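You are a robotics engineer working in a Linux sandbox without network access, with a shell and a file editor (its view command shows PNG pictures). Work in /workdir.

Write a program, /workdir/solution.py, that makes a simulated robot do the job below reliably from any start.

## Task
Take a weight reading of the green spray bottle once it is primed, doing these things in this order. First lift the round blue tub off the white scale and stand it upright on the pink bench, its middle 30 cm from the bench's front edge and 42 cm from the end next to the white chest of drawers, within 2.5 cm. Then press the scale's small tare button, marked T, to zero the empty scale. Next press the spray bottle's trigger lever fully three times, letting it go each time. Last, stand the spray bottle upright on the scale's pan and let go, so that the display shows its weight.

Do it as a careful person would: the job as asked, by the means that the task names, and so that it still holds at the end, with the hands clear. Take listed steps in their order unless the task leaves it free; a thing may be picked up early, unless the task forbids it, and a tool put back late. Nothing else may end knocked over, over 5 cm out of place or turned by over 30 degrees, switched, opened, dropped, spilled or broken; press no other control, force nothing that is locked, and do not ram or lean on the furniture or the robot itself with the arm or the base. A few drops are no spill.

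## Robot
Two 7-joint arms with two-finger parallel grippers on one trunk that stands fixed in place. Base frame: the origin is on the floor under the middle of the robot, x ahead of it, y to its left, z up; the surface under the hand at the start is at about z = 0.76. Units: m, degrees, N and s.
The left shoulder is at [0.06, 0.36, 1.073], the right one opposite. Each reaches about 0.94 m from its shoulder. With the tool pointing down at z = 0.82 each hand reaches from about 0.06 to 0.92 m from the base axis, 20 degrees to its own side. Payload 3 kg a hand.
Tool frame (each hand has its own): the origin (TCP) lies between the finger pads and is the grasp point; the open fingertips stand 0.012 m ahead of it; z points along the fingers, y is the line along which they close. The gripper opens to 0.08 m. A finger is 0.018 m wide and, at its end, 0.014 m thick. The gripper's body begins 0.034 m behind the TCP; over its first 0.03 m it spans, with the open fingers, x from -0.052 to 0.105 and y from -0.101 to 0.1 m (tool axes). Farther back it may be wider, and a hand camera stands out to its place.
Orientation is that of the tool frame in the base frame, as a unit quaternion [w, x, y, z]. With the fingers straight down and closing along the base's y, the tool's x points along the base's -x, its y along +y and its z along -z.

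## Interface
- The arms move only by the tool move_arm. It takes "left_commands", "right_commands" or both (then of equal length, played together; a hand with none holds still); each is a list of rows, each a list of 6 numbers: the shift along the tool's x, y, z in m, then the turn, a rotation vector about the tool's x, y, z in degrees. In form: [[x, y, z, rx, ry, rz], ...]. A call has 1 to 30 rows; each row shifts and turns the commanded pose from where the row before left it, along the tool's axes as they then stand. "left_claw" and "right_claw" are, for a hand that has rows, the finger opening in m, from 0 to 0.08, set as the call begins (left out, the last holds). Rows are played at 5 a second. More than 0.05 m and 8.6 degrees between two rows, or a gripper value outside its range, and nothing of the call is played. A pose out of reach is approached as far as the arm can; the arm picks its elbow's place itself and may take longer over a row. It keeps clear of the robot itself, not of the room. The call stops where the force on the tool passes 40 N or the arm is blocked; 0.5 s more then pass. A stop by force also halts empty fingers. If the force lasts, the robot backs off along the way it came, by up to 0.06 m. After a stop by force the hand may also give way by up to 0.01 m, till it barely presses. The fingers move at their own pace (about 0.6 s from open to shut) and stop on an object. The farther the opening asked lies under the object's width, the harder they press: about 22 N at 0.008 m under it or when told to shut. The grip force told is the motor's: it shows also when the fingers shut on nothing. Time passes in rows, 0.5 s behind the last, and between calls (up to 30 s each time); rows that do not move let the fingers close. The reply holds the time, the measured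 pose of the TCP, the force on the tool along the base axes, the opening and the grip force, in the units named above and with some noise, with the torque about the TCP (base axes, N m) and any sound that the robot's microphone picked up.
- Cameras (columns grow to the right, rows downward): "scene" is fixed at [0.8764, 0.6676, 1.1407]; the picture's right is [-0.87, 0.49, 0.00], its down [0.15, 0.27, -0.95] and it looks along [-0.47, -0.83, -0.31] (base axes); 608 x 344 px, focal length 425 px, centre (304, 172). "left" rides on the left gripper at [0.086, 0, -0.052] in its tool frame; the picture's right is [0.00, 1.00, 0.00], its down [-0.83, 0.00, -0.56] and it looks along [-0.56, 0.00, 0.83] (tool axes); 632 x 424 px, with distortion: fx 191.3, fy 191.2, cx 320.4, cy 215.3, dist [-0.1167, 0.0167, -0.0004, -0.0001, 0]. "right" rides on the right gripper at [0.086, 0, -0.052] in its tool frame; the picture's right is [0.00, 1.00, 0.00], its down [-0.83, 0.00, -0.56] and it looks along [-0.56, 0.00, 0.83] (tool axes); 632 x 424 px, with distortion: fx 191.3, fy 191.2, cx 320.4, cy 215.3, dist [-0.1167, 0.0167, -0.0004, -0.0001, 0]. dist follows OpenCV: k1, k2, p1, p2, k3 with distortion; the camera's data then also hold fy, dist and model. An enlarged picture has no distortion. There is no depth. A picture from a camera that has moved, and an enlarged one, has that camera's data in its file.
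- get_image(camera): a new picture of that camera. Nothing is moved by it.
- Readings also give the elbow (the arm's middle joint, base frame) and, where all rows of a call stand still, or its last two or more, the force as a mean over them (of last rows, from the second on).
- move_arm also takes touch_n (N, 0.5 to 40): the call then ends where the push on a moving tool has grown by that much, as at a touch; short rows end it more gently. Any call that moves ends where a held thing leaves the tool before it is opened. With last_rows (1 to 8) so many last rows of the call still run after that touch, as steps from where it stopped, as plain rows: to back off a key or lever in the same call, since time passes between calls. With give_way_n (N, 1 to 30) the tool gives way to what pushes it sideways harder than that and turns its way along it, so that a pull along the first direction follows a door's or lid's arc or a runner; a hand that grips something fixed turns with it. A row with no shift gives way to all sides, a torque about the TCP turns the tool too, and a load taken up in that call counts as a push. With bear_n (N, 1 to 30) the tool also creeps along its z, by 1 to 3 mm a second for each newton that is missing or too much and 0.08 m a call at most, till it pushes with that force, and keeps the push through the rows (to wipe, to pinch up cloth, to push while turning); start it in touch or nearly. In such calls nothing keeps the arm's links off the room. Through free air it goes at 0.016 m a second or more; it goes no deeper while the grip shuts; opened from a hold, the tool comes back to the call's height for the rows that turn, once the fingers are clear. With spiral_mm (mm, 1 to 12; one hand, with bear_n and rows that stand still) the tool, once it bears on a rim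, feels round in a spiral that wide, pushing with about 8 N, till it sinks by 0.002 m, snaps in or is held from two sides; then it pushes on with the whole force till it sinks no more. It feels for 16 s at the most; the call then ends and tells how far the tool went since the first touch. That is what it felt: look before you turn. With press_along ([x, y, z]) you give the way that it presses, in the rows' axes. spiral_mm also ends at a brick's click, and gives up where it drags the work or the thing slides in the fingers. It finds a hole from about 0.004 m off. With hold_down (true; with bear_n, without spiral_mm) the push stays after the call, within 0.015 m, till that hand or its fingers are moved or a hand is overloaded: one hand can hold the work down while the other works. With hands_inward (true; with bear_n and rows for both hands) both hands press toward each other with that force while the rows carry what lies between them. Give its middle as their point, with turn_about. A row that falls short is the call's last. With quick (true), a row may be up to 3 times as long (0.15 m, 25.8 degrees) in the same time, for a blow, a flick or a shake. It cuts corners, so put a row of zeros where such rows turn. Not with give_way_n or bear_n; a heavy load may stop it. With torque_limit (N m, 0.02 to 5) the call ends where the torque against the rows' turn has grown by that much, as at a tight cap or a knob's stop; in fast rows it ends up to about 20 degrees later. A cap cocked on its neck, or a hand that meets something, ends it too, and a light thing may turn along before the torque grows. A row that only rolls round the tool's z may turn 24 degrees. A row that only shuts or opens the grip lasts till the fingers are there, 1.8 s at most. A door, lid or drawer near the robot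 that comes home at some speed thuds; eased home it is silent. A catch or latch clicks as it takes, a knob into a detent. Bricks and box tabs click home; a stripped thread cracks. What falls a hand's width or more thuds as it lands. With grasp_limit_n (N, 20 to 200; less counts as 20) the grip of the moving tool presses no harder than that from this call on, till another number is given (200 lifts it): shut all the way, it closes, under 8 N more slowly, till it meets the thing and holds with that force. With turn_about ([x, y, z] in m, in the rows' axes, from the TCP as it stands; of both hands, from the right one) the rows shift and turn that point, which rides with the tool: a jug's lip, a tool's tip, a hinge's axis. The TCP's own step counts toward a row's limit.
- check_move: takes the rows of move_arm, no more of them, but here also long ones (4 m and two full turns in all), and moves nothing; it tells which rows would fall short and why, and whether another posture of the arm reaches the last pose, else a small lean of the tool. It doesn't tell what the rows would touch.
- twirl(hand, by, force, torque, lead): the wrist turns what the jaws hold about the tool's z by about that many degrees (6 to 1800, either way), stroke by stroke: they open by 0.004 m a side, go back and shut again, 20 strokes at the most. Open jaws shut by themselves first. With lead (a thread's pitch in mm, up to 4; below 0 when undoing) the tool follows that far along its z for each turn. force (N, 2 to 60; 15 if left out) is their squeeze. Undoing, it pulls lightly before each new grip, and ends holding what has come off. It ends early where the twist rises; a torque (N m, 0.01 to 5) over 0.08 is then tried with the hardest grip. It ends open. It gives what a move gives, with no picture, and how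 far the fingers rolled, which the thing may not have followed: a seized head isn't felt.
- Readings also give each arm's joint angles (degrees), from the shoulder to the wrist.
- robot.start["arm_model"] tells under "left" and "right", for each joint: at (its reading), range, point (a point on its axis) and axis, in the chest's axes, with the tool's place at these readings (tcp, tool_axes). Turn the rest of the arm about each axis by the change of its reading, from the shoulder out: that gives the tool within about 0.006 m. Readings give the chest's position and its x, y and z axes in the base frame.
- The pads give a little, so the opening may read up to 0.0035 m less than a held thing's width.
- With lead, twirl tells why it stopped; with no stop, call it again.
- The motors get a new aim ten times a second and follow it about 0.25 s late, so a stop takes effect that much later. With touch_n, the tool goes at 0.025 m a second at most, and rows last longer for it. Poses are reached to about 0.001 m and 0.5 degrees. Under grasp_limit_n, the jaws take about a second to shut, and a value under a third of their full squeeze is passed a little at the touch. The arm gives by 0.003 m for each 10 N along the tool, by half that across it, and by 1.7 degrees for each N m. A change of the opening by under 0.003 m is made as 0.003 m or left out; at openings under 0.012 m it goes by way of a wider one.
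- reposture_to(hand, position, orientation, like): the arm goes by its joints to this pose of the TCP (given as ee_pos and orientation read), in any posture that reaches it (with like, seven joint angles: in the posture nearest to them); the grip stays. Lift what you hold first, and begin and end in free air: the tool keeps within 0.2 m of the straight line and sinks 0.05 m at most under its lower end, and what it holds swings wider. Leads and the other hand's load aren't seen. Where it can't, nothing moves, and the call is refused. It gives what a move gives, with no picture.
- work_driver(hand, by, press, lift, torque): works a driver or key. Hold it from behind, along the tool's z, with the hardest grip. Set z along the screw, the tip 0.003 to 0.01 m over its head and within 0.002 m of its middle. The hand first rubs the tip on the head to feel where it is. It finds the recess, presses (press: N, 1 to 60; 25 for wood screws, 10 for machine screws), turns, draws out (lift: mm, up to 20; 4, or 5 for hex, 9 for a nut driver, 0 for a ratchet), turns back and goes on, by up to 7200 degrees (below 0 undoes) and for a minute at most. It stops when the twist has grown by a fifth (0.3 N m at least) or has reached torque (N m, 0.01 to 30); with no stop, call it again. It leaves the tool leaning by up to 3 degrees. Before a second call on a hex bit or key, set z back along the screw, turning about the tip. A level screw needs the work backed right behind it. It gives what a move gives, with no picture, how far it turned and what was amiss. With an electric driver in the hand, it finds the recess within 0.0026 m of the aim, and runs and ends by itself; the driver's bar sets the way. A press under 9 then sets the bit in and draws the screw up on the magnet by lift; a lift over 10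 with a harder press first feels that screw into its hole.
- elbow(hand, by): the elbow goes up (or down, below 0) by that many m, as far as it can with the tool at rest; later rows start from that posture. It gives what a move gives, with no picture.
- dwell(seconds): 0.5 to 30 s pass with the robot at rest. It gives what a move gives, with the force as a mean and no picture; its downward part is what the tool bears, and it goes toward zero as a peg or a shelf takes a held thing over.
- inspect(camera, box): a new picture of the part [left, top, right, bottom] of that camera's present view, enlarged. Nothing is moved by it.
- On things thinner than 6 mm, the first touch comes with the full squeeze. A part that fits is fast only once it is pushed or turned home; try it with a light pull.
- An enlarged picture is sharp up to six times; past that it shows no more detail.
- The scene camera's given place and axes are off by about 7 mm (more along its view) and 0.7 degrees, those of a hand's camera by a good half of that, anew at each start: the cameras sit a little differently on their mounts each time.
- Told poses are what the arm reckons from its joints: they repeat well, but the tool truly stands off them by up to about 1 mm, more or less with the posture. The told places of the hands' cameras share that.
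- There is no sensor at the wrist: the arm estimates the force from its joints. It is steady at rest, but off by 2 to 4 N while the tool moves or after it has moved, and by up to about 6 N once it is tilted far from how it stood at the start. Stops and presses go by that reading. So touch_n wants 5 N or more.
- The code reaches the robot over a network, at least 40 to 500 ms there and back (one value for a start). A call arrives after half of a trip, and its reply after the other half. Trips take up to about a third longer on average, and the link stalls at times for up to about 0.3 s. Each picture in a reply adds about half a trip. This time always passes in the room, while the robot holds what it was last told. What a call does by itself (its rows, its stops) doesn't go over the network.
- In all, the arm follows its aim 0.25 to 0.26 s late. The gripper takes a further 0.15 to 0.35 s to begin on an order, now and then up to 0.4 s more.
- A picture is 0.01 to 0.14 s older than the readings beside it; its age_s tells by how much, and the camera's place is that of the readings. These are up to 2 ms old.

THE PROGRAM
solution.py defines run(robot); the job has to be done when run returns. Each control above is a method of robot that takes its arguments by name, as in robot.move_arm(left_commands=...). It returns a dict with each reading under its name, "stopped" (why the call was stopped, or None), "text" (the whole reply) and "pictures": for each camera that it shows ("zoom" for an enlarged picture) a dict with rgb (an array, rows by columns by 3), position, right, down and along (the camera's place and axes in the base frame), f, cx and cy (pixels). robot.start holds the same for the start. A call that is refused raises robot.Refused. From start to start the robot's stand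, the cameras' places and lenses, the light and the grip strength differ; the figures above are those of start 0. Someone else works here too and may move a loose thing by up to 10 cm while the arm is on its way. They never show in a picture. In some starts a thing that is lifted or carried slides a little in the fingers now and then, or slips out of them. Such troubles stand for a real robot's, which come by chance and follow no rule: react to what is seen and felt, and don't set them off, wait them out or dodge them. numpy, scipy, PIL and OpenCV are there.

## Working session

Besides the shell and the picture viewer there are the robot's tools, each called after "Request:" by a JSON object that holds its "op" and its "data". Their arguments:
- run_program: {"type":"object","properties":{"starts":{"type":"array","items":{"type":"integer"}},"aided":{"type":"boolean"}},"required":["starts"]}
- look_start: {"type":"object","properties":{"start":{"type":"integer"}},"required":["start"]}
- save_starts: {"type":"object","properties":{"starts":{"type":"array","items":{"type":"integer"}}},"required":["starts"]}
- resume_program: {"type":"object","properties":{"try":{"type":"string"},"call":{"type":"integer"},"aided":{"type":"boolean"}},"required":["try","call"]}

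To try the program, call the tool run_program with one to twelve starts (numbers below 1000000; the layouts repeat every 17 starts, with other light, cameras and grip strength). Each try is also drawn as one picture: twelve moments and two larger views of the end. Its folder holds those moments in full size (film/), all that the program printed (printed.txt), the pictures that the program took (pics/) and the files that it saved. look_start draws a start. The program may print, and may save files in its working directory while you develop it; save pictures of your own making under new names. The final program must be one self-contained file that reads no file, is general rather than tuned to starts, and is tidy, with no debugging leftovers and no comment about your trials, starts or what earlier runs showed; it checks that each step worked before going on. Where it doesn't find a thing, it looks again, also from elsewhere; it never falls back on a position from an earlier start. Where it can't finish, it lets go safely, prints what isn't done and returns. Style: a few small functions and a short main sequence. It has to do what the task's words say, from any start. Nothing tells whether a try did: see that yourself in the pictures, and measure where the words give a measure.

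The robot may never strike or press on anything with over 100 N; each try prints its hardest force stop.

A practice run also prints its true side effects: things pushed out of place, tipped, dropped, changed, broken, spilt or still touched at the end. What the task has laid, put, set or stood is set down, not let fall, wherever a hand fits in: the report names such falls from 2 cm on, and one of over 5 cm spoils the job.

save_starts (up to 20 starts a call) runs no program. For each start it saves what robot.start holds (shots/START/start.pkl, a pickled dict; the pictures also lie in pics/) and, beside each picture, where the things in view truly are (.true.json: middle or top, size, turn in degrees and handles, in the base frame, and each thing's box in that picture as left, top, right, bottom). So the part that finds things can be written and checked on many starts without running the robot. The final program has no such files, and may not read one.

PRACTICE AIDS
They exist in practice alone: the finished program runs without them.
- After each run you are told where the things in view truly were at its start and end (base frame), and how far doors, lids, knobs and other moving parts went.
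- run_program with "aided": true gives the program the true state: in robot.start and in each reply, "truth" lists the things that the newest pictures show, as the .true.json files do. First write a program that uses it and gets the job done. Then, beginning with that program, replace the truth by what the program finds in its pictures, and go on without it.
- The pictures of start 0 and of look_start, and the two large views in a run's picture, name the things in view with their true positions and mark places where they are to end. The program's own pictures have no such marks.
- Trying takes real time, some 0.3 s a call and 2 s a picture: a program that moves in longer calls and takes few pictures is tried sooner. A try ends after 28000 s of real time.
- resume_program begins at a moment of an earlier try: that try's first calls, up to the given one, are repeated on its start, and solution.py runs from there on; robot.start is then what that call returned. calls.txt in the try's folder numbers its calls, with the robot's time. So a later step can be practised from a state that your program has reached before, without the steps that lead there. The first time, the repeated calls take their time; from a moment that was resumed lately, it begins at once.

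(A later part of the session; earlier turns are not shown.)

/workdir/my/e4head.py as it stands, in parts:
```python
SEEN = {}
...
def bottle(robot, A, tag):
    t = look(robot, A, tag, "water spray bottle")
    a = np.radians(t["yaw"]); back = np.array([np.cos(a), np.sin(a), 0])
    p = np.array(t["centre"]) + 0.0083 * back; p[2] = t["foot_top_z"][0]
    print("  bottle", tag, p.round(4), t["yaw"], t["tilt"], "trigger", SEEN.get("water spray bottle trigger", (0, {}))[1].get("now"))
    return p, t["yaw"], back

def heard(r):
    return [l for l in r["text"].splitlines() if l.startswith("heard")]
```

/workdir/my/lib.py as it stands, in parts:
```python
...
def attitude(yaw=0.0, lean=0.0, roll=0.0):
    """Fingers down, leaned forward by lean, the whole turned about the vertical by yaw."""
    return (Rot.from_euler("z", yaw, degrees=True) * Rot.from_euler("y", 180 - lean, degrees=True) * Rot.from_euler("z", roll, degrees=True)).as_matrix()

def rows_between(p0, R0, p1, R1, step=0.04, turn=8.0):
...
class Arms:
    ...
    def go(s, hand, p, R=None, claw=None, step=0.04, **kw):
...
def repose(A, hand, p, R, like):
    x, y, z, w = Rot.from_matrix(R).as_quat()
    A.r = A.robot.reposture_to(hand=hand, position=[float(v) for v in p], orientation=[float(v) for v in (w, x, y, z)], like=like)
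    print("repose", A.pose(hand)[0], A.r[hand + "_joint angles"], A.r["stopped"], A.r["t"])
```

```bash
cd /workdir; cat > my/e8.py <<'E'
import builtins
_log = open("log.txt", "w")
def print(*a): builtins.print(*a, file=_log, flush=True)

def quiet(A, p, R, claw):
    p0, R0 = A.pose("left")
    A.r = A.robot.move_arm(left_commands=rows_between(p0, R0, p, R), left_claw=claw)
    return (A.r["left_grip_width"], A.r["left_grasp_force"]) + tuple(heard(A.r))

import json
_n = [0]
_look = look
def look(robot, A, tag, want=None):
    out = _look(robot, A, tag, want)
    print("LOOK", tag, json.dumps({"pose": [A.r["left_ee_pos"], A.r["left_orientation"], A.r["left_grip_width"]], "things": {k: v[1] for k, v in SEEN.items() if k in ("hair mask tub", "water spray bottle", "kitchen scale")}}))
    return out

def run(robot):
    A = Arms(robot); L = "left"
    for t in robot.start["truth"]: SEEN[t["name"]] = (np.array(t.get("centre", t.get("top"))), t)
    sc = SEEN["kitchen scale"][0]
    goal = sc + [-0.08, -0.31, 0]
    A.go("right", [0.42, -0.52, 1.12])
    A.go(L, [0.45, 0.12, 1.12], attitude(0, -20))
    tub = np.array(look(robot, A, "survey", "hair mask tub")["centre"])
    R = attitude(0, 15)
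    A.go(L, [tub[0] - 0.03, tub[1], 1.05], R)
    tub = np.array(look(robot, A, "over tub", "hair mask tub")["centre"])
    for i in range(3):
        A.go(L, [tub[0] - 0.015, tub[1], tub[2] + 0.06], R)
        new = np.array(look(robot, A, "near tub", "hair mask tub")["centre"])
        d = np.linalg.norm(new - tub); tub = new
        if d < 0.002: break
    g = tub + [0, 0, 0.002]
    A.go(L, g, R, step=0.005, touch_n=8)
    look(robot, A, "round tub")
    A.go(L, g, R, claw=0.0)
    A.go(L, [g[0], g[1], 0.813], R, step=0.005)
    look(robot, A, "lifted")
    x = goal[0] - 0.07
    A.go(L, [x, tub[1], 0.813], R, step=0.02); look(robot, A, "carry1")
    A.go(L, [x, goal[1], 0.798], R, step=0.02); look(robot, A, "carry2")
    A.go(L, [goal[0], goal[1], 0.798], R, step=0.01, touch_n=8); look(robot, A, "carry3")
    A.go(L, [goal[0], goal[1], 0.778], R, step=0.0015, touch_n=6)
    p = A.pose(L)[0]
    A.go(L, p, R, claw=0.08)
    A.go(L, p + [-0.015, 0, 0.06], R, step=0.02); look(robot, A, "placed")
    A.go(L, [x, p[1], 1.05], attitude(0, 0))
    A.go(L, [x, sc[1], 1.05], attitude(0, 0))
    b = np.array(look(robot, A, "scale", "kitchen scale tare button")["handles"][0])
    R = attitude(-70, 12)
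    A.go(L, [b[0] - 0.01, b[1] + 0.04, 1.05], R, claw=0.0)
    A.go(L, b + [0, 0, 0.01] - 0.05 * R[:, 2], R)
    b = np.array(look(robot, A, "button", "kitchen scale tare button")["handles"][0])
    tip = -0.011 * R[:, 2] + [0, 0, 0.002]
    A.go(L, b + tip + [0, 0, 0.008], R, step=0.02)
    r = A.go(L, b + tip + [0, 0, -0.008], R, step=0.001, touch_n=8); print(heard(r))
    A.go(L, b + tip + [0, 0.005, 0.03], R, step=0.01)
    A.go(L, [b[0] - 0.01, b[1] + 0.04, 1.05], R)
    bt, yaw, back = bottle(robot, A, "after tare")
    A.go(L, [0.42, bt[1] + 0.05, 1.17], attitude(-60, 0), claw=0.08)
    bt, yaw, back = bottle(robot, A, "high")
    repose(A, L, [0.44, bt[1], 1.15], attitude(0, 85, 180), [45, 10, 3, 135, -120, 65, -25])
    bt, yaw, back = bottle(robot, A, "side high")
    for i in range(3):
        R = attitude(yaw - 90, 85, 180)
        g = bt - 0.0146 * back + [0, 0, 0.168]
        A.go(L, g - 0.10 * R[:, 2], R)
        new, yaw, back = bottle(robot, A, "before")
        d = np.linalg.norm(new - bt); bt = new
        if d < 0.002: break
    A.go(L, g - 0.05 * R[:, 2], R); bottle(robot, A, "nearer")
    A.go(L, g, R, step=0.005, touch_n=8, claw=0.076)
    for i in range(3):
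        bt, yaw, back = bottle(robot, A, "press %d" % i)
        def pose(s):
            R = attitude(yaw - 90, 85, 180 + 2 * s)
            y = R[:, 1] * np.sign(R[:, 1] @ back)
            return bt + [0, 0, 0.168] + 0.0168 * back - (0.0628 - 0.0105 * s) / 2 * y, R
        print([quiet(A, *pose(s), c) for s, c in [(0, 0.072), (0, 0.065), (0.4, 0.056), (1, 0.046), (0.4, 0.056), (0, 0.066), (0, 0.072)]])
    bt, yaw, back = bottle(robot, A, "primed")
    p, R = A.pose(L)
    A.go(L, p - 0.08 * R[:, 2], R, step=0.02)
    bottle(robot, A, "out")
    A.go(L, [0.44, bt[1], 1.15], attitude(0, 85, 180), claw=0.08)
    repose(A, L, [0.44, bt[1] + 0.05, 1.15], attitude(-90, 0), [35, -10, 0, 125, 0, 65, -50])
    bt, yaw, back = bottle(robot, A, "high2")
    for i in range(3):
        R = attitude(yaw - 180, 0)
        A.go(L, [bt[0], bt[1], 1.04], R)
        new, yaw, back = bottle(robot, A, "above")
        d = np.linalg.norm(new - bt); bt = new
        if d < 0.002: break
    A.go(L, [bt[0], bt[1], 0.966], R, step=0.005, touch_n=8); bottle(robot, A, "round")
    A.go(L, [bt[0], bt[1], 0.966], R, claw=0.0)
    A.go(L, [bt[0], bt[1], 0.994], R, step=0.005); bottle(robot, A, "lifted")
    pan = SEEN["kitchen scale pan"][0]
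    A.go(L, [pan[0], pan[1], 0.994], R, step=0.015); bottle(robot, A, "carried")
    A.go(L, [pan[0], pan[1], 0.975], R, step=0.0015, touch_n=7)
    p = A.pose(L)[0]
    A.go(L, p, R, claw=0.08)
    A.go(L, p + [0, 0, 0.08], R); bottle(robot, A, "placed")
    A.go(L, [x, sc[1], 1.08], attitude(0, 0)); bottle(robot, A, "end")
E
cat my/lib.py my/e4head.py my/e8.py > solution.py
```

```text
(no output)
```

Request:
{"op": "run_program", "data": {"starts": [0,1,5,6,7,8,9,10], "aided": true}}

```text
start 0: the program ran to its end; ended at 139 s after 89 calls; force stops 0; side effects: spray tipped; spray on the floor; spray was dropped, not set down; picture: runs/010_start0/film.png
truly, at the start (base frame, m): hair mask tub middle [0.628, 0.21, 0.799], turned 90.0 degrees; packing bench top [0.75, -0.43, 0.76], turned 90.0 degrees; kitchen scale tare button middle [0.524, 0.155, 0.779], slid to -0.0 (shut 0.0, open 0.002); water spray bottle trigger middle [0.57, 0.011, 0.941], turned to -0.0 degrees (shut 0.0, open 20.0); water spray bottle middle [0.57, 0.042, 0.873], turned 90.0 degrees; kitchen scale pan top [0.628, 0.21, 0.778], turned -90.0 degrees; olive handbag flap middle [0.618, -0.17, 0.888], turned to -0.0 degrees (shut 0.0, open 150.0); olive handbag middle [0.64, -0.17, 0.83], turned -90.0 degrees; hair mask tub lid middle [0.628, 0.21, 0.817], turned 90.0 degrees; hand cream pot lid middle [0.745, -0.3, 0.796], turned -90.0 degrees; kitchen scale middle [0.61, 0.21, 0.769], turned -90.0 degrees; hand cream pot middle [0.745, -0.3, 0.779], turned -90.0 degrees; ink pad middle [0.805, -0.09, 0.768], turned -90.0 degrees; nail polish bottle cap middle [0.825, -0.334, 0.797], turned -90.0 degrees; binder clip lever middle [0.674, -0.381, 0.768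], turned to -0.0 degrees (shut 0.0, open 41.0); nail polish bottle cap middle [0.819, -0.382, 0.797], turned -90.0 degrees
truly, at the end (base frame, m): hair mask tub middle [0.552, -0.1, 0.781], turned 92.0 degrees; packing bench top [0.75, -0.43, 0.76], turned 90.0 degrees; kitchen scale tare button middle [0.528, 0.154, 0.779], slid to -0.0 (shut 0.0, open 0.002); water spray bottle middle [0.35, 0.453, 0.022], turned 30.0 degrees; kitchen scale pan top [0.632, 0.208, 0.778], turned -90.0 degrees; kitchen scale middle [0.614, 0.208, 0.769], turned -90.0 degrees; index card middle [0.564, 0.039, 0.76], turned -180.0 degrees; nude eyeshadow palette lid middle [0.61, -0.49, 0.771], turned to -0.0 degrees (shut 0.0, open 120.0); nude eyeshadow palette middle [0.61, -0.49, 0.764], turned -98.0 degrees; makeup brush middle [0.52, -0.74, 0.776], turned 94.0 degrees; highlighter box middle [0.59, -0.38, 0.764], turned -48.0 degrees; desk fan vanes middle [0.879, 0.18, 1.025], turned to -0.0 degrees (shut 0.0, open 180.0); hair mask tub lid middle [0.552, -0.1, 0.799], turned 92.0 degrees; makeup brush middle [0.585, -0.74, 0.776], turned 87.0 degrees; thin bangle middle [0.645, -0.595, 0.762], turned 120.0 degrees; index card middle [0.7, 0.04, 0.76], turned -180.0 degrees
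truly, parts that move: kitchen scale tare button slides from 0 (shut) to 2 (open) mm: -0 at the start, -0 to 1.6 on the way, -0 at the end; water spray bottle trigger turns from 0 (shut) to 20 (open) degrees: -0 at the start, -0 to 20 on the way, -0 at the end; olive handbag flap turns from 0 (shut) to 150 (open) degrees: -0 at the start, -0 to -0 on the way, -0 at the end; binder clip lever turns from 0 (shut) to 41 (open) degrees: -0 at the start, -0 to -0 on the way, -0 at the end; desk fan vanes turns from 0 (shut) to 180 (open) degrees: -0 at the start, -0 to -0 on the way, -0 at the end; nude eyeshadow palette lid turns from 0 (shut) to 120 (open) degrees: -0 at the start, -0 to -0 on the way, -0 at the end; desk fan speed dial turns from 0 (shut) to 120 (open) degrees: 0 at the start, 0 to 0 on the way, 0 at the end

start 1: the program ran to its end; ended at 131 s after 87 calls; force stops 0; side effects: none; picture: runs/010_start1/film.png
truly, at the start (base frame, m): hair mask tub middle [0.628, 0.11, 0.799], turned 90.0 degrees; packing bench top [0.75, -0.53, 0.76], turned 90.0 degrees; kitchen scale tare button middle [0.524, 0.055, 0.779], slid to -0.0 (shut 0.0, open 0.002); water spray bottle trigger middle [0.57, -0.089, 0.941], turned to -0.0 degrees (shut 0.0, open 20.0); water spray bottle middle [0.57, -0.058, 0.873], turned 90.0 degrees; kitchen scale pan top [0.628, 0.11, 0.778], turned -90.0 degrees; olive handbag flap middle [0.618, -0.27, 0.888], turned to -0.0 degrees (shut 0.0, open 150.0); olive handbag middle [0.64, -0.27, 0.83], turned -90.0 degrees; hair mask tub lid middle [0.628, 0.11, 0.817], turned 90.0 degrees; kitchen scale middle [0.61, 0.11, 0.769], turned -90.0 degrees; desk fan vanes middle [0.879, 0.08, 1.025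], turned to -0.0 degrees (shut 0.0, open 180.0); index card middle [0.565, -0.06, 0.76], turned -180.0 degrees; hand cream pot lid middle [0.745, -0.4, 0.796], turned -90.0 degrees; highlighter box middle [0.59, -0.48, 0.764], turned -48.0 degrees; hand cream pot middle [0.745, -0.4, 0.779], turned -90.0 degrees; binder clip lever middle [0.674, -0.481, 0.768], turned to -0.0 degrees (shut 0.0, open 41.0)
truly, at the end (base frame, m): hair mask tub middle [0.509, 0.111, 0.799], turned 91.0 degrees; packing bench top [0.75, -0.53, 0.76], turned 90.0 degrees; kitchen scale tare button middle [0.524, 0.055, 0.779], slid to -0.0 (shut 0.0, open 0.002); water spray bottle trigger middle [0.624, 0.07, 0.958], turned to -0.0 degrees (shut 0.0, open 20.0); water spray bottle middle [0.628, 0.1, 0.89], turned 84.0 degrees; kitchen scale pan top [0.628, 0.11, 0.778], turned -90.0 degrees; hair mask tub lid middle [0.509, 0.111, 0.817], turned 91.0 degrees; kitchen scale middle [0.61, 0.11, 0.769], turned -90.0 degrees; index card middle [0.565, -0.059, 0.76], turned -180.0 degrees; olive handbag flap middle [0.618, -0.27, 0.888], turned to -0.0 degrees (shut 0.0, open 150.0); highlighter box middle [0.59, -0.48, 0.764], turned -48.0 degrees; nude eyeshadow palette lid middle [0.61, -0.59, 0.771], turned to -0.0 degrees (shut 0.0, open 120.0); nude eyeshadow palette middle [0.61, -0.59, 0.764], turned -98.0 degrees; desk fan vanes middle [0.879, 0.08, 1.025], turned to -0.0 degrees (shut 0.0, open 180.0); index card middle [0.7, -0.06, 0.76], turned -180.0 degrees; binder clip lever middle [0.674, -0.481, 0.768], turned to -0.0 degrees (shut 0.0, open 41.0)
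truly, parts that move: kitchen scale tare button slides from 0 (shut) to 2 (open) mm: -0 at the start, -0 to 1.6 on the way, -0 at the end; water spray bottle trigger turns from 0 (shut) to 20 (open) degrees: -0 at the start, -0 to 20 on the way, -0 at the end; olive handbag flap turns from 0 (shut) to 150 (open) degrees: -0 at the start, -0 to -0 on the way, -0 at the end; desk fan vanes turns from 0 (shut) to 180 (open) degrees: -0 at the start, -0 to -0 on the way, -0 at the end; binder clip lever turns from 0 (shut) to 41 (open) degrees: -0 at the start, -0 to -0 on the way, -0 at the end; nude eyeshadow palette lid turns from 0 (shut) to 120 (open) degrees: -0 at the start, -0 to -0 on the way, -0 at the end; desk fan speed dial turns from 0 (shut) to 120 (open) degrees: 0 at the start, 0 to 0 on the way, 0 at the end

start 5: the program ran to its end; ended at 127 s after 87 calls; force stops 0; side effects: none; picture: runs/010_start5/film.png
truly, at the start (base frame, m): hair mask tub middle [0.578, 0.16, 0.799], turned 90.0 degrees; packing bench top [0.7, -0.48, 0.76], turned 90.0 degrees; kitchen scale tare button middle [0.474, 0.105, 0.779], slid to -0.0 (shut 0.0, open 0.002); water spray bottle trigger middle [0.52, -0.039, 0.941], turned to -0.0 degrees (shut 0.0, open 20.0); water spray bottle middle [0.52, -0.008, 0.873], turned 90.0 degrees; kitchen scale pan top [0.578, 0.16, 0.778], turned -90.0 degrees; olive handbag flap middle [0.568, -0.22, 0.888], turned to -0.0 degrees (shut 0.0, open 150.0); olive handbag middle [0.59, -0.22, 0.83], turned -90.0 degrees; hair mask tub lid middle [0.578, 0.16, 0.817], turned 90.0 degrees; desk fan vanes middle [0.829, 0.13, 1.025], turned to -0.0 degrees (shut 0.0, open 180.0); ink pad middle [0.755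, -0.14, 0.768], turned -90.0 degrees; hand cream pot lid middle [0.695, -0.35, 0.796], turned -90.0 degrees; index card middle [0.65, -0.01, 0.76], turned -180.0 degrees; rubber stamp middle [0.75, -0.005, 0.799], turned -90.0 degrees; kitchen scale middle [0.56, 0.16, 0.769], turned -90.0 degrees; hand cream pot middle [0.695, -0.35, 0.779], turned -90.0 degrees
truly, at the end (base frame, m): hair mask tub middle [0.48, -0.15, 0.781], turned 90.0 degrees; packing bench top [0.7, -0.48, 0.76], turned 90.0 degrees; kitchen scale tare button middle [0.474, 0.105, 0.779], slid to -0.0 (shut 0.0, open 0.002); water spray bottle trigger middle [0.578, 0.123, 0.958], turned to -0.0 degrees (shut 0.0, open 20.0); water spray bottle middle [0.577, 0.154, 0.89], turned 90.0 degrees; kitchen scale pan top [0.578, 0.16, 0.778], turned -90.0 degrees; kitchen scale middle [0.56, 0.16, 0.769], turned -90.0 degrees; index card middle [0.515, -0.003, 0.76], turned -180.0 degrees; nude eyeshadow palette lid middle [0.56, -0.54, 0.771], turned to -0.0 degrees (shut 0.0, open 120.0); nude eyeshadow palette middle [0.56, -0.54, 0.764], turned -98.0 degrees; highlighter box middle [0.54, -0.43, 0.764], turned -48.0 degrees; olive handbag flap middle [0.568, -0.22, 0.888], turned to -0.0 degrees (shut 0.0, open 150.0); binder clip lever middle [0.624, -0.431, 0.768], turned to -0.0 degrees (shut 0.0, open 41.0); thin bangle middle [0.595, -0.645, 0.762], turned 120.0 degrees; hair mask tub lid middle [0.48, -0.15, 0.799], turned 90.0 degrees; desk fan vanes middle [0.829, 0.13, 1.025], turned to -0.0 degrees (shut 0.0, open 180.0)
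truly, parts that move: kitchen scale tare button slides from 0 (shut) to 2 (open) mm: -0 at the start, -0 to 1.6 on the way, -0 at the end; water spray bottle trigger turns from 0 (shut) to 20 (open) degrees: -0 at the start, -0 to 20 on the way, -0 at the end; olive handbag flap turns from 0 (shut) to 150 (open) degrees: -0 at the start, -0 to -0 on the way, -0 at the end; desk fan vanes turns from 0 (shut) to 180 (open) degrees: -0 at the start, -0 to -0 on the way, -0 at the end; nude eyeshadow palette lid turns from 0 (shut) to 120 (open) degrees: -0 at the start, -0 to -0 on the way, -0 at the end; binder clip lever turns from 0 (shut) to 41 (open) degrees: -0 at the start, -0 to -0 on the way, -0 at the end; desk fan speed dial turns from 0 (shut) to 120 (open) degrees: 0 at the start, 0 to 0 on the way, 0 at the end

start 6: the program ran to its end; ended at 122 s after 87 calls; force stops 0; side effects: none; picture: runs/010_start6/film.png
truly, at the start (base frame, m): hair mask tub middle [0.628, 0.21, 0.799], turned 90.0 degrees; packing bench top [0.75, -0.43, 0.76], turned 90.0 degrees; kitchen scale tare button middle [0.524, 0.155, 0.779], slid to -0.0 (shut 0.0, open 0.002); water spray bottle trigger middle [0.57, 0.011, 0.941], turned to -0.0 degrees (shut 0.0, open 20.0); water spray bottle middle [0.57, 0.042, 0.873], turned 90.0 degrees; kitchen scale pan top [0.628, 0.21, 0.778], turned -90.0 degrees; olive handbag flap middle [0.618, -0.17, 0.888], turned to -0.0 degrees (shut 0.0, open 150.0); olive handbag middle [0.64, -0.17, 0.83], turned -90.0 degrees; hand cream pot lid middle [0.745, -0.3, 0.796], turned -90.0 degrees; hair mask tub lid middle [0.628, 0.21, 0.817], turned 90.0 degrees; hand cream pot middle [0.745, -0.3, 0.779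], turned -90.0 degrees; ink pad middle [0.805, -0.09, 0.768], turned -90.0 degrees; nail polish bottle cap middle [0.825, -0.334, 0.797], turned -90.0 degrees; kitchen scale middle [0.61, 0.21, 0.769], turned -90.0 degrees; binder clip lever middle [0.674, -0.381, 0.768], turned to -0.0 degrees (shut 0.0, open 41.0); highlighter box middle [0.59, -0.38, 0.764], turned -48.0 degrees
truly, at the end (base frame, m): hair mask tub middle [0.529, -0.102, 0.781], turned 90.0 degrees; packing bench top [0.75, -0.43, 0.76], turned 90.0 degrees; kitchen scale tare button middle [0.524, 0.155, 0.779], slid to -0.0 (shut 0.0, open 0.002); water spray bottle trigger middle [0.628, 0.168, 0.958], turned to -0.0 degrees (shut 0.0, open 20.0); water spray bottle middle [0.628, 0.199, 0.89], turned 90.0 degrees; kitchen scale pan top [0.628, 0.21, 0.778], turned -90.0 degrees; kitchen scale middle [0.61, 0.21, 0.769], turned -90.0 degrees; index card middle [0.565, 0.039, 0.76], turned -180.0 degrees; nude eyeshadow palette lid middle [0.61, -0.49, 0.771], turned to -0.0 degrees (shut 0.0, open 120.0); nude eyeshadow palette middle [0.61, -0.49, 0.764], turned -98.0 degrees; makeup brush middle [0.52, -0.74, 0.776], turned 94.0 degrees; highlighter box middle [0.59, -0.38, 0.764], turned -48.0 degrees; desk fan vanes middle [0.879, 0.18, 1.025], turned to -0.0 degrees (shut 0.0, open 180.0); hair mask tub lid middle [0.529, -0.102, 0.799], turned 90.0 degrees; makeup brush middle [0.585, -0.74, 0.776], turned 87.0 degrees; thin bangle middle [0.645, -0.595, 0.762], turned 120.0 degrees
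truly, parts that move: kitchen scale tare button slides from 0 (shut) to 2 (open) mm: -0 at the start, -0 to 1.6 on the way, -0 at the end; water spray bottle trigger turns from 0 (shut) to 20 (open) degrees: -0 at the start, -0 to 20 on the way, -0 at the end; olive handbag flap turns from 0 (shut) to 150 (open) degrees: -0 at the start, -0 to -0 on the way, -0 at the end; binder clip lever turns from 0 (shut) to 41 (open) degrees: -0 at the start, -0 to -0 on the way, -0 at the end; desk fan vanes turns from 0 (shut) to 180 (open) degrees: -0 at the start, -0 to -0 on the way, -0 at the end; nude eyeshadow palette lid turns from 0 (shut) to 120 (open) degrees: -0 at the start, -0 to -0 on the way, -0 at the end; desk fan speed dial turns from 0 (shut) to 120 (open) degrees: 0 at the start, 0 to 0 on the way, 0 at the end

start 7: the program ran to its end; ended at 109 s after 87 calls; force stops 0; side effects: none; picture: runs/010_start7/film.png
truly, at the start (base frame, m): hair mask tub middle [0.628, 0.11, 0.799], turned 90.0 degrees; packing bench top [0.75, -0.53, 0.76], turned 90.0 degrees; kitchen scale tare button middle [0.524, 0.055, 0.779], slid to -0.0 (shut 0.0, open 0.002); water spray bottle trigger middle [0.57, -0.089, 0.941], turned to -0.0 degrees (shut 0.0, open 20.0); water spray bottle middle [0.57, -0.058, 0.873], turned 90.0 degrees; kitchen scale pan top [0.628, 0.11, 0.778], turned -90.0 degrees; olive handbag flap middle [0.618, -0.27, 0.888], turned to -0.0 degrees (shut 0.0, open 150.0); desk fan vanes middle [0.879, 0.08, 1.025], turned to -0.0 degrees (shut 0.0, open 180.0); olive handbag middle [0.64, -0.27, 0.83], turned -90.0 degrees; hair mask tub lid middle [0.628, 0.11, 0.817], turned 90.0 degrees; index card middle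 [0.565, -0.06, 0.76], turned -180.0 degrees; kitchen scale middle [0.61, 0.11, 0.769], turned -90.0 degrees; desk fan middle [0.92, 0.075, 0.959], turned -98.0 degrees; desk fan speed dial middle [0.85, 0.084, 0.807], turned to 0.0 degrees (shut 0.0, open 120.0); index card middle [0.7, -0.06, 0.76], turned -180.0 degrees; ink pad middle [0.805, -0.19, 0.768], turned -90.0 degrees
truly, at the end (base frame, m): hair mask tub middle [0.53, -0.201, 0.781], turned 90.0 degrees; packing bench top [0.75, -0.53, 0.76], turned 90.0 degrees; kitchen scale tare button middle [0.524, 0.055, 0.779], slid to -0.0 (shut 0.0, open 0.002); water spray bottle trigger middle [0.629, 0.07, 0.958], turned to -0.0 degrees (shut 0.0, open 20.0); water spray bottle middle [0.629, 0.101, 0.89], turned 91.0 degrees; kitchen scale pan top [0.628, 0.11, 0.778], turned -90.0 degrees; kitchen scale middle [0.61, 0.11, 0.769], turned -90.0 degrees; index card middle [0.565, -0.061, 0.76], turned -180.0 degrees; olive handbag flap middle [0.618, -0.27, 0.888], turned to -0.0 degrees (shut 0.0, open 150.0); highlighter box middle [0.59, -0.48, 0.764], turned -48.0 degrees; nude eyeshadow palette lid middle [0.61, -0.59, 0.771], turned to -0.0 degrees (shut 0.0, open 120.0); nude eyeshadow palette middle [0.61, -0.59, 0.764], turned -98.0 degrees; desk fan vanes middle [0.879, 0.08, 1.025], turned to -0.0 degrees (shut 0.0, open 180.0); hair mask tub lid middle [0.53, -0.201, 0.799], turned 90.0 degrees; index card middle [0.7, -0.06, 0.76], turned -180.0 degrees; binder clip lever middle [0.674, -0.481, 0.768], turned to -0.0 degrees (shut 0.0, open 41.0)
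truly, parts that move: kitchen scale tare button slides from 0 (shut) to 2 (open) mm: -0 at the start, -0 to 1.6 on the way, -0 at the end; water spray bottle trigger turns from 0 (shut) to 20 (open) degrees: -0 at the start, -0 to 20 on the way, -0 at the end; olive handbag flap turns from 0 (shut) to 150 (open) degrees: -0 at the start, -0 to -0 on the way, -0 at the end; desk fan vanes turns from 0 (shut) to 180 (open) degrees: -0 at the start, -0 to -0 on the way, -0 at the end; desk fan speed dial turns from 0 (shut) to 120 (open) degrees: 0 at the start, 0 to 0 on the way, 0 at the end; nude eyeshadow palette lid turns from 0 (shut) to 120 (open) degrees: -0 at the start, -0 to -0 on the way, -0 at the end; binder clip lever turns from 0 (shut) to 41 (open) degrees: -0 at the start, -0 to -0 on the way, -0 at the end

start 8: the program ran to its end; ended at 121 s after 92 calls; force stops 0; side effects: spray tipped; spray on the floor; spray was dropped, not set down; picture: runs/010_start8/film.png
truly, at the start (base frame, m): hair mask tub middle [0.578, 0.16, 0.799], turned 90.0 degrees; packing bench top [0.7, -0.48, 0.76], turned 90.0 degrees; kitchen scale tare button middle [0.474, 0.105, 0.779], slid to -0.0 (shut 0.0, open 0.002); water spray bottle trigger middle [0.52, -0.039, 0.941], turned to -0.0 degrees (shut 0.0, open 20.0); water spray bottle middle [0.52, -0.009, 0.873], turned 90.0 degrees; kitchen scale pan top [0.578, 0.16, 0.778], turned -90.0 degrees; olive handbag flap middle [0.568, -0.22, 0.888], turned to -0.0 degrees (shut 0.0, open 150.0); olive handbag middle [0.59, -0.22, 0.83], turned -90.0 degrees; hair mask tub lid middle [0.578, 0.16, 0.817], turned 90.0 degrees; desk fan vanes middle [0.829, 0.13, 1.025], turned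 to -0.0 degrees (shut 0.0, open 180.0); index card middle [0.515, -0.01, 0.76], turned 180.0 degrees; kitchen scale middle [0.56, 0.16, 0.769], turned -90.0 degrees; index card middle [0.65, -0.01, 0.76], turned -180.0 degrees; hand cream pot lid middle [0.695, -0.35, 0.796], turned -90.0 degrees; ink pad middle [0.755, -0.14, 0.768], turned -90.0 degrees; rubber stamp middle [0.75, -0.005, 0.799], turned -90.0 degrees
truly, at the end (base frame, m): hair mask tub middle [0.481, -0.15, 0.781], turned 90.0 degrees; packing bench top [0.7, -0.48, 0.76], turned 90.0 degrees; kitchen scale tare button middle [0.475, 0.104, 0.779], slid to -0.0 (shut 0.0, open 0.002); water spray bottle middle [0.441, 0.901, 0.022], turned -78.0 degrees; kitchen scale pan top [0.579, 0.16, 0.778], turned -90.0 degrees; kitchen scale middle [0.561, 0.16, 0.769], turned -90.0 degrees; desk fan vanes middle [0.829, 0.13, 1.025], turned to -0.0 degrees (shut 0.0, open 180.0); index card middle [0.513, -0.01, 0.76], turned -180.0 degrees; index card middle [0.65, -0.01, 0.76], turned -180.0 degrees; desk fan speed dial middle [0.8, 0.134, 0.807], turned to 0.0 degrees (shut 0.0, open 120.0); nude eyeshadow palette lid middle [0.56, -0.54, 0.771], turned to -0.0 degrees (shut 0.0, open 120.0); desk fan middle [0.87, 0.124, 0.959], turned -98.0 degrees; rubber stamp middle [0.75, -0.005, 0.799], turned -90.0 degrees; nude eyeshadow palette middle [0.56, -0.54, 0.764], turned -98.0 degrees; highlighter box middle [0.54, -0.43, 0.764], turned -48.0 degrees; hair mask tub lid middle [0.481, -0.15, 0.799], turned 90.0 degrees
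truly, parts that move: kitchen scale tare button slides from 0 (shut) to 2 (open) mm: -0 at the start, -0 to 1.5 on the way, -0 at the end; water spray bottle trigger turns from 0 (shut) to 20 (open) degrees: -0 at the start, -0 to 20 on the way, -0 at the end; olive handbag flap turns from 0 (shut) to 150 (open) degrees: -0 at the start, -0 to -0 on the way, -0 at the end; desk fan vanes turns from 0 (shut) to 180 (open) degrees: -0 at the start, -0 to -0 on the way, -0 at the end; nude eyeshadow palette lid turns from 0 (shut) to 120 (open) degrees: -0 at the start, -0 to -0 on the way, -0 at the end; desk fan speed dial turns from 0 (shut) to 120 (open) degrees: 0 at the start, 0 to 0 on the way, 0 at the end; binder clip lever turns from 0 (shut) to 41 (open) degrees: -0 at the start, -0 to -0 on the way, -0 at the end; rose eyeshadow palette lid turns from 0 (shut) to 120 (open) degrees: -0 at the start, -0 to -0 on the way, -0 at the end

start 9: the program ran to its end; ended at 138 s after 87 calls; force stops 0; side effects: none; picture: runs/010_start9/film.png
truly, at the start (base frame, m): hair mask tub middle [0.628, 0.21, 0.799], turned 90.0 degrees; packing bench top [0.75, -0.43, 0.76], turned 90.0 degrees; kitchen scale tare button middle [0.524, 0.155, 0.779], slid to -0.0 (shut 0.0, open 0.002); water spray bottle trigger middle [0.57, 0.011, 0.941], turned to -0.0 degrees (shut 0.0, open 20.0); water spray bottle middle [0.57, 0.042, 0.873], turned 90.0 degrees; kitchen scale pan top [0.628, 0.21, 0.778], turned -90.0 degrees; olive handbag flap middle [0.618, -0.17, 0.888], turned to -0.0 degrees (shut 0.0, open 150.0); olive handbag middle [0.64, -0.17, 0.83], turned -90.0 degrees; hair mask tub lid middle [0.628, 0.21, 0.817], turned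 90.0 degrees; kitchen scale middle [0.61, 0.21, 0.769], turned -90.0 degrees; highlighter box middle [0.59, -0.38, 0.764], turned -48.0 degrees; index card middle [0.565, 0.04, 0.76], turned -180.0 degrees; binder clip lever middle [0.674, -0.381, 0.768], turned to -0.0 degrees (shut 0.0, open 41.0); ink pad middle [0.805, -0.09, 0.768], turned -90.0 degrees; index card middle [0.7, 0.04, 0.76], turned -180.0 degrees; nail polish bottle cap middle [0.825, -0.334, 0.797], turned -90.0 degrees
truly, at the end (base frame, m): hair mask tub middle [0.53, -0.1, 0.781], turned 90.0 degrees; packing bench top [0.75, -0.43, 0.76], turned 90.0 degrees; kitchen scale tare button middle [0.524, 0.155, 0.779], slid to -0.0 (shut 0.0, open 0.002); water spray bottle trigger middle [0.629, 0.17, 0.958], turned to -0.0 degrees (shut 0.0, open 20.0); water spray bottle middle [0.629, 0.201, 0.89], turned 90.0 degrees; kitchen scale pan top [0.628, 0.21, 0.778], turned -90.0 degrees; kitchen scale middle [0.61, 0.21, 0.769], turned -90.0 degrees; index card middle [0.565, 0.04, 0.76], turned 180.0 degrees; nude eyeshadow palette lid middle [0.61, -0.49, 0.771], turned to -0.0 degrees (shut 0.0, open 120.0); nude eyeshadow palette middle [0.61, -0.49, 0.764], turned -98.0 degrees; makeup brush middle [0.52, -0.74, 0.776], turned 94.0 degrees; highlighter box middle [0.59, -0.38, 0.764], turned -48.0 degrees; hair mask tub lid middle [0.53, -0.1, 0.799], turned 90.0 degrees; desk fan vanes middle [0.879, 0.18, 1.025], turned to -0.0 degrees (shut 0.0, open 180.0); makeup brush middle [0.585, -0.74, 0.776], turned 87.0 degrees; thin bangle middle [0.645, -0.595, 0.762], turned 120.0 degrees
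truly, parts that move: kitchen scale tare button slides from 0 (shut) to 2 (open) mm: -0 at the start, -0 to 1.5 on the way, -0 at the end; water spray bottle trigger turns from 0 (shut) to 20 (open) degrees: -0 at the start, -0 to 20 on the way, -0 at the end; olive handbag flap turns from 0 (shut) to 150 (open) degrees: -0 at the start, -0 to -0 on the way, -0 at the end; binder clip lever turns from 0 (shut) to 41 (open) degrees: -0 at the start, -0 to -0 on the way, -0 at the end; nude eyeshadow palette lid turns from 0 (shut) to 120 (open) degrees: -0 at the start, -0 to -0 on the way, -0 at the end; desk fan vanes turns from 0 (shut) to 180 (open) degrees: -0 at the start, -0 to -0 on the way, -0 at the end; desk fan speed dial turns from 0 (shut) to 120 (open) degrees: 0 at the start, 0 to 0 on the way, 0 at the end

start 10: the program ran to its end; ended at 116 s after 87 calls; force stops 0; side effects: none; picture: runs/010_start10/film.png
truly, at the start (base frame, m): hair mask tub middle [0.628, 0.11, 0.799], turned 90.0 degrees; packing bench top [0.75, -0.53, 0.76], turned 90.0 degrees; kitchen scale tare button middle [0.524, 0.055, 0.779], slid to -0.0 (shut 0.0, open 0.002); water spray bottle trigger middle [0.57, -0.089, 0.941], turned to -0.0 degrees (shut 0.0, open 20.0); water spray bottle middle [0.57, -0.059, 0.873], turned 90.0 degrees; kitchen scale pan top [0.628, 0.11, 0.778], turned -90.0 degrees; olive handbag flap middle [0.618, -0.27, 0.888], turned to -0.0 degrees (shut 0.0, open 150.0); hair mask tub lid middle [0.628, 0.11, 0.817], turned 90.0 degrees; olive handbag middle [0.64, -0.27, 0.83], turned -90.0 degrees; kitchen scale middle [0.61, 0.11, 0.769], turned -90.0 degrees; desk fan vanes middle [0.879, 0.08, 1.025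], turned to -0.0 degrees (shut 0.0, open 180.0); face cloth middle [0.819, 0.471, 0.803], its own corners [[0.974, 0.313, 0.803], [0.977, 0.615, 0.803], [0.673, 0.623, 0.803], [0.671, 0.321, 0.803]], 100% lying open; hand cream pot lid middle [0.745, -0.4, 0.796], turned -90.0 degrees; desk fan speed dial middle [0.85, 0.084, 0.807], turned to 0.0 degrees (shut 0.0, open 120.0); highlighter box middle [0.59, -0.48, 0.764], turned -48.0 degrees; hand cream pot middle [0.745, -0.4, 0.779], turned -90.0 degrees
truly, at the end (base frame, m): hair mask tub middle [0.53, -0.201, 0.781], turned 90.0 degrees; packing bench top [0.75, -0.53, 0.76], turned 90.0 degrees; kitchen scale tare button middle [0.524, 0.055, 0.779], slid to -0.0 (shut 0.0, open 0.002); water spray bottle trigger middle [0.627, 0.07, 0.958], turned to -0.0 degrees (shut 0.0, open 20.0); water spray bottle middle [0.629, 0.1, 0.89], turned 87.0 degrees; kitchen scale pan top [0.628, 0.11, 0.778], turned -90.0 degrees; kitchen scale middle [0.61, 0.11, 0.769], turned -90.0 degrees; index card middle [0.565, -0.061, 0.76], turned -180.0 degrees; olive handbag flap middle [0.618, -0.27, 0.888], turned to -0.0 degrees (shut 0.0, open 150.0); highlighter box middle [0.59, -0.48, 0.764], turned -48.0 degrees; nude eyeshadow palette lid middle [0.61, -0.59, 0.771], turned to -0.0 degrees (shut 0.0, open 120.0); nude eyeshadow palette middle [0.61, -0.59, 0.764], turned -98.0 degrees; hair mask tub lid middle [0.53, -0.201, 0.799], turned 90.0 degrees; desk fan vanes middle [0.879, 0.08, 1.025], turned to -0.0 degrees (shut 0.0, open 180.0); index card middle [0.7, -0.06, 0.76], turned -180.0 degrees; binder clip lever middle [0.674, -0.481, 0.768], turned to -0.0 degrees (shut 0.0, open 41.0)
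truly, parts that move: kitchen scale tare button slides from 0 (shut) to 2 (open) mm: -0 at the start, -0 to 1.5 on the way, -0 at the end; water spray bottle trigger turns from 0 (shut) to 20 (open) degrees: -0 at the start, -0 to 20 on the way, -0 at the end; olive handbag flap turns from 0 (shut) to 150 (open) degrees: -0 at the start, -0 to -0 on the way, -0 at the end; desk fan vanes turns from 0 (shut) to 180 (open) degrees: -0 at the start, -0 to -0 on the way, -0 at the end; desk fan speed dial turns from 0 (shut) to 120 (open) degrees: 0 at the start, 0 to 0 on the way, 0 at the end; nude eyeshadow palette lid turns from 0 (shut) to 120 (open) degrees: -0 at the start, -0 to -0 on the way, -0 at the end; binder clip lever turns from 0 (shut) to 41 (open) degrees: -0 at the start, -0 to -0 on the way, -0 at the end
```

```bash
cd /workdir; for d in $(ls -d runs/* | tail -8); do echo "== $d"; ls $d | tr '\n' ' '; echo; grep -E 'MOVED|STOP' $d/log.txt | grep -v 'force on the tool changed' | grep -v -E 'MOVED (lifted|carry.|placed|carried)' | cut -c1-170; done
```

```text
== runs/010_start0
calls.txt film film.png log.txt pics printed.txt solution.py 
  MOVED primed 99.4 water spray bottle [0.569 0.04  0.873] -> [0.569 0.034 0.874] 88.0 2
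  MOVED out 101.4 water spray bottle [0.569 0.034 0.874] -> [0.515 0.054 0.874] 127.0 4
  MOVED high2 107.4 water spray bottle [0.515 0.054 0.874] -> [0.35  0.455 0.025] 29.0 91
== runs/010_start1
calls.txt film film.png log.txt pics printed.txt solution.py 
STOP stopped in row 9 (left hand): the held thing left the tool; the commanded pose is now the measured one
== runs/010_start10
calls.txt film film.png log.txt pics printed.txt solution.py 
  MOVED press 1 68.9 water spray bottle [ 0.57  -0.059  0.873] -> [ 0.572 -0.065  0.874] 90.0 1
== runs/010_start5
calls.txt film film.png log.txt pics printed.txt solution.py 
  MOVED press 2 85.3 water spray bottle [ 0.52  -0.009  0.873] -> [ 0.519 -0.015  0.873] 90.0 1
== runs/010_start6
calls.txt film film.png log.txt pics printed.txt solution.py 
  MOVED press 1 72.2 water spray bottle [0.57  0.042 0.873] -> [0.57  0.038 0.873] 90.0 0
== runs/010_start7
calls.txt film film.png log.txt pics printed.txt solution.py 
== runs/010_start8
calls.txt film film.png log.txt pics printed.txt solution.py 
  MOVED primed 86.4 water spray bottle [ 0.52  -0.013  0.873] -> [ 0.52  -0.022  0.875] 89.0 4
  MOVED out 87.9 water spray bottle [ 0.52  -0.022  0.875] -> [0.478 0.007 0.873] 133.0 2
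  MOVED high2 93.2 water spray bottle [0.478 0.007 0.873] -> [0.444 0.901 0.035] -67.0 90
  MOVED above 98.1 water spray bottle [0.444 0.901 0.035] -> [0.441 0.901 0.022] -78.0 95
== runs/010_start9
calls.txt film film.png log.txt pics printed.txt solution.py 
```

```bash
cd /workdir; for s in 0 8 10; do echo == $s; grep -E '^\[\(|  bottle (press|primed|out)' runs/010_start$s/log.txt | cut -c1-200; done; echo; for s in 0 1 5 6 7 8 9 10; do echo == $s; python3 - <<E
import json,numpy as np
for l in open('runs/010_start$s/log.txt'):
    if l.startswith('LOOK'):
        tag=l[5:l.index('{')].strip(); d=json.loads(l[l.index('{'):])
        p=np.array(d['pose'][0])
        if tag in('lifted','carry1','carry2','carry3','carried'):
            n='water spray bottle' if p[2]>0.9 else 'hair mask tub'
            t=d['things'][n]; print(' ',tag,n[:5],((np.array(t['centre'])-p)*1000).round(0),t['tilt'],d['pose'][2],end=';')
print()
E
done; grep -B2 -A3 'held thing' runs/010_start1/log.txt | grep -v LOOK | cut -c1-200
```

```text
== 0
  bottle press 0 [0.57   0.0503 0.76  ] 90.0 0 trigger -0.0
[(0.0719, 0.1), (0.0648, 0.0), (0.0592, 8.5), (0.053, 18.3, 'heard: click'), (0.0598, 10.1), (0.0657, 0.0), (0.0719, 0.0)]
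  bottle press 1 [0.5691 0.0483 0.76  ] 89.0 0 trigger -0.0
[(0.0719, 0.1), (0.0648, 0.1), (0.0595, 8.5), (0.053, 19.7, 'heard: click'), (0.0592, 9.3), (0.0663, 0.0), (0.0725, 0.0)]
  bottle press 2 [0.5691 0.0483 0.76  ] 89.0 0 trigger -0.0
[(0.0725, 0.0), (0.0654, 0.0), (0.0592, 9.0), (0.053, 19.5, 'heard: click'), (0.0598, 10.5), (0.0663, 0.4), (0.0725, 0.9)]
  bottle primed [0.5693 0.0423 0.76  ] 88.0 2 trigger -0.0
  bottle out [0.51   0.0606 0.758 ] 127.0 4 trigger -0.0
== 8
  bottle press 0 [ 5.2e-01 -7.0e-04  7.6e-01] 90.0 0 trigger -0.0
[(0.0714, 0.1), (0.0645, 0.0), (0.0588, 10.6), (0.0528, 26.8, 'heard: click'), (0.0585, 9.2), (0.0657, 0.2), (0.0717, 0.2)]
  bottle press 1 [ 5.2e-01 -7.0e-04  7.6e-01] 90.0 0 trigger -0.0
[(0.0717, 0.0), (0.0648, 0.1), (0.0585, 9.3), (0.0528, 27.0, 'heard: click'), (0.0585, 9.6), (0.0666, 0.5), (0.0717, 0.7)]
  bottle press 2 [ 0.5201 -0.0047  0.76  ] 89.0 1 trigger -0.0
[(0.0714, 0.0), (0.0648, 0.0), (0.0585, 7.5), (0.0516, 24.8, 'heard: click'), (0.0582, 8.4), (0.0663, 0.3), (0.0723, 0.3)]
  bottle primed [ 0.5201 -0.0137  0.759 ] 89.0 4 trigger -0.0
  bottle out [0.4723 0.0131 0.759 ] 133.0 2 trigger -0.0
== 10
  bottle press 0 [ 0.57   -0.0507  0.76  ] 90.0 0 trigger -0.0
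[(0.0714, 0.0), (0.0646, 0.1), (0.0578, 8.7, 'heard: click'), (0.0528, 40.5), (0.0578, 9.3), (0.0657, 0.7), (0.0718, 0.5)]
  bottle press 1 [ 0.572  -0.0567  0.76  ] 90.0 1 trigger -0.0
[(0.0718, 0.1), (0.065, 0.5), (0.0578, 10.2, 'heard: click'), (0.0524, 41.0), (0.0581, 10.2), (0.0661, 0.2), (0.0722, 0.0)]
  bottle press 2 [ 0.571  -0.0587  0.76  ] 90.0 0 trigger -0.0
[(0.0722, 0.1), (0.065, 0.1), (0.0581, 10.8, 'heard: click'), (0.0524, 40.2), (0.0578, 9.8), (0.0661, 1.2), (0.0722, 0.0)]
  bottle primed [ 0.5714 -0.0597  0.76  ] 87.0 0 trigger -0.0
  bottle out [ 0.5714 -0.0597  0.76  ] 87.0 0 trigger -0.0

== 0
  lifted hair  [ 0. -0. -3.] 0 0.0719;  carry1 hair  [ 21.   0. -14.] 0 0.0682;  carry2 hair  [ 22.   0. -13.] 7 0.0682;  carry3 hair  [ 21.  -0. -14.] 4 0.0682;  lifted water [  -7.   -4. -972.] 95 0.0;  carried water [-282.  245. -972.] 95 0.0;
== 1
  lifted hair  [-0.  1. -3.] 0 0.0718;  carry1 hair  [ 49.   1. -15.] 0 0.0;  carry2 hair  [ 49. 311.   2.] 0 0.0;  carry3 hair  [-21. 311.   1.] 0 0.0;  lifted water [ -2.  -8. -93.] 0 0.0239;  carried water [ -2.  -7. -94.] 0 0.0239;
== 5
  lifted hair  [-0.  1. -2.] 0 0.0717;  carry1 hair  [-1.  0. -3.] 0 0.0717;  carry2 hair  [-0.  1. -2.] 0 0.0717;  carry3 hair  [ 0.  1. -2.] 0 0.0717;  lifted water [ -1.  -7. -93.] 1 0.024;  carried water [ -2.  -7. -94.] 1 0.024;
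== 6
  lifted hair  [-0. -1. -2.] 0 0.0718;  carry1 hair  [-1. -2. -2.] 0 0.0718;  carry2 hair  [-2. -1. -2.] 0 0.0718;  carry3 hair  [-1. -1. -2.] 0 0.0718;  lifted water [  0.  -9. -93.] 1 0.024;  carried water [  0. -10. -93.] 1 0.024;
== 7
  lifted hair  [-0.  1. -2.] 1 0.0717;  carry1 hair  [-1.  0. -3.] 0 0.0717;  carry2 hair  [ 0.  0. -3.] 0 0.0717;  carry3 hair  [-0. -0. -2.] 0 0.0717;  lifted water [  1.  -9. -93.] 0 0.0238;  carried water [  1.  -8. -93.] 0 0.0238;
== 8
  lifted hair  [ 0.  1. -2.] 0 0.0717;  carry1 hair  [ 1.  1. -2.] 0 0.0717;  carry2 hair  [ 1.  1. -2.] 0 0.0717;  carry3 hair  [ 1. -0. -2.] 0 0.0717;  lifted water [   -5.   181. -1036.] 95 0.0;  carried water [-139.  741. -972.] 95 0.0;
== 9
  lifted hair  [-0.  1. -2.] 0 0.0717;  carry1 hair  [ 1.  0. -3.] 1 0.0717;  carry2 hair  [ 0.  0. -3.] 0 0.0717;  carry3 hair  [ 0.  0. -2.] 0 0.0717;  lifted water [  0.  -9. -92.] 0 0.024;  carried water [ -0.  -8. -93.] 0 0.024;
== 10
  lifted hair  [ 0.  0. -3.] 1 0.0718;  carry1 hair  [ 0. -0. -3.] 1 0.0718;  carry2 hair  [-1.  0. -3.] 0 0.0718;  carry3 hair  [-0. -1. -3.] 0 0.0718;  lifted water [ -1.  -9. -92.] 0 0.0239;  carried water [ -0.  -8. -92.] 0 0.0239;
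  MOVED lifted 15.9 hair mask tub [0.628 0.11  0.799] -> [0.628 0.111 0.811] 90.0 0
STOP stopped in row 9 (left hand): the held thing left the tool; the commanded pose is now the measured one
left at [0.4597 0.1101 0.8138] err [-0.0003  0.0001  0.0008] rot 0.2 F [-0.8, -1.0, 0.9] w 0.0 15.1 q [39.9, 17.4, -12.2, 146.3, -43.1, 4.9, 71.3] t 19.3
  MOVED carry1 19.3 hair mask tub [0.628 0.111 0.811] -> [0.509 0.111 0.799] 91.0 0
```

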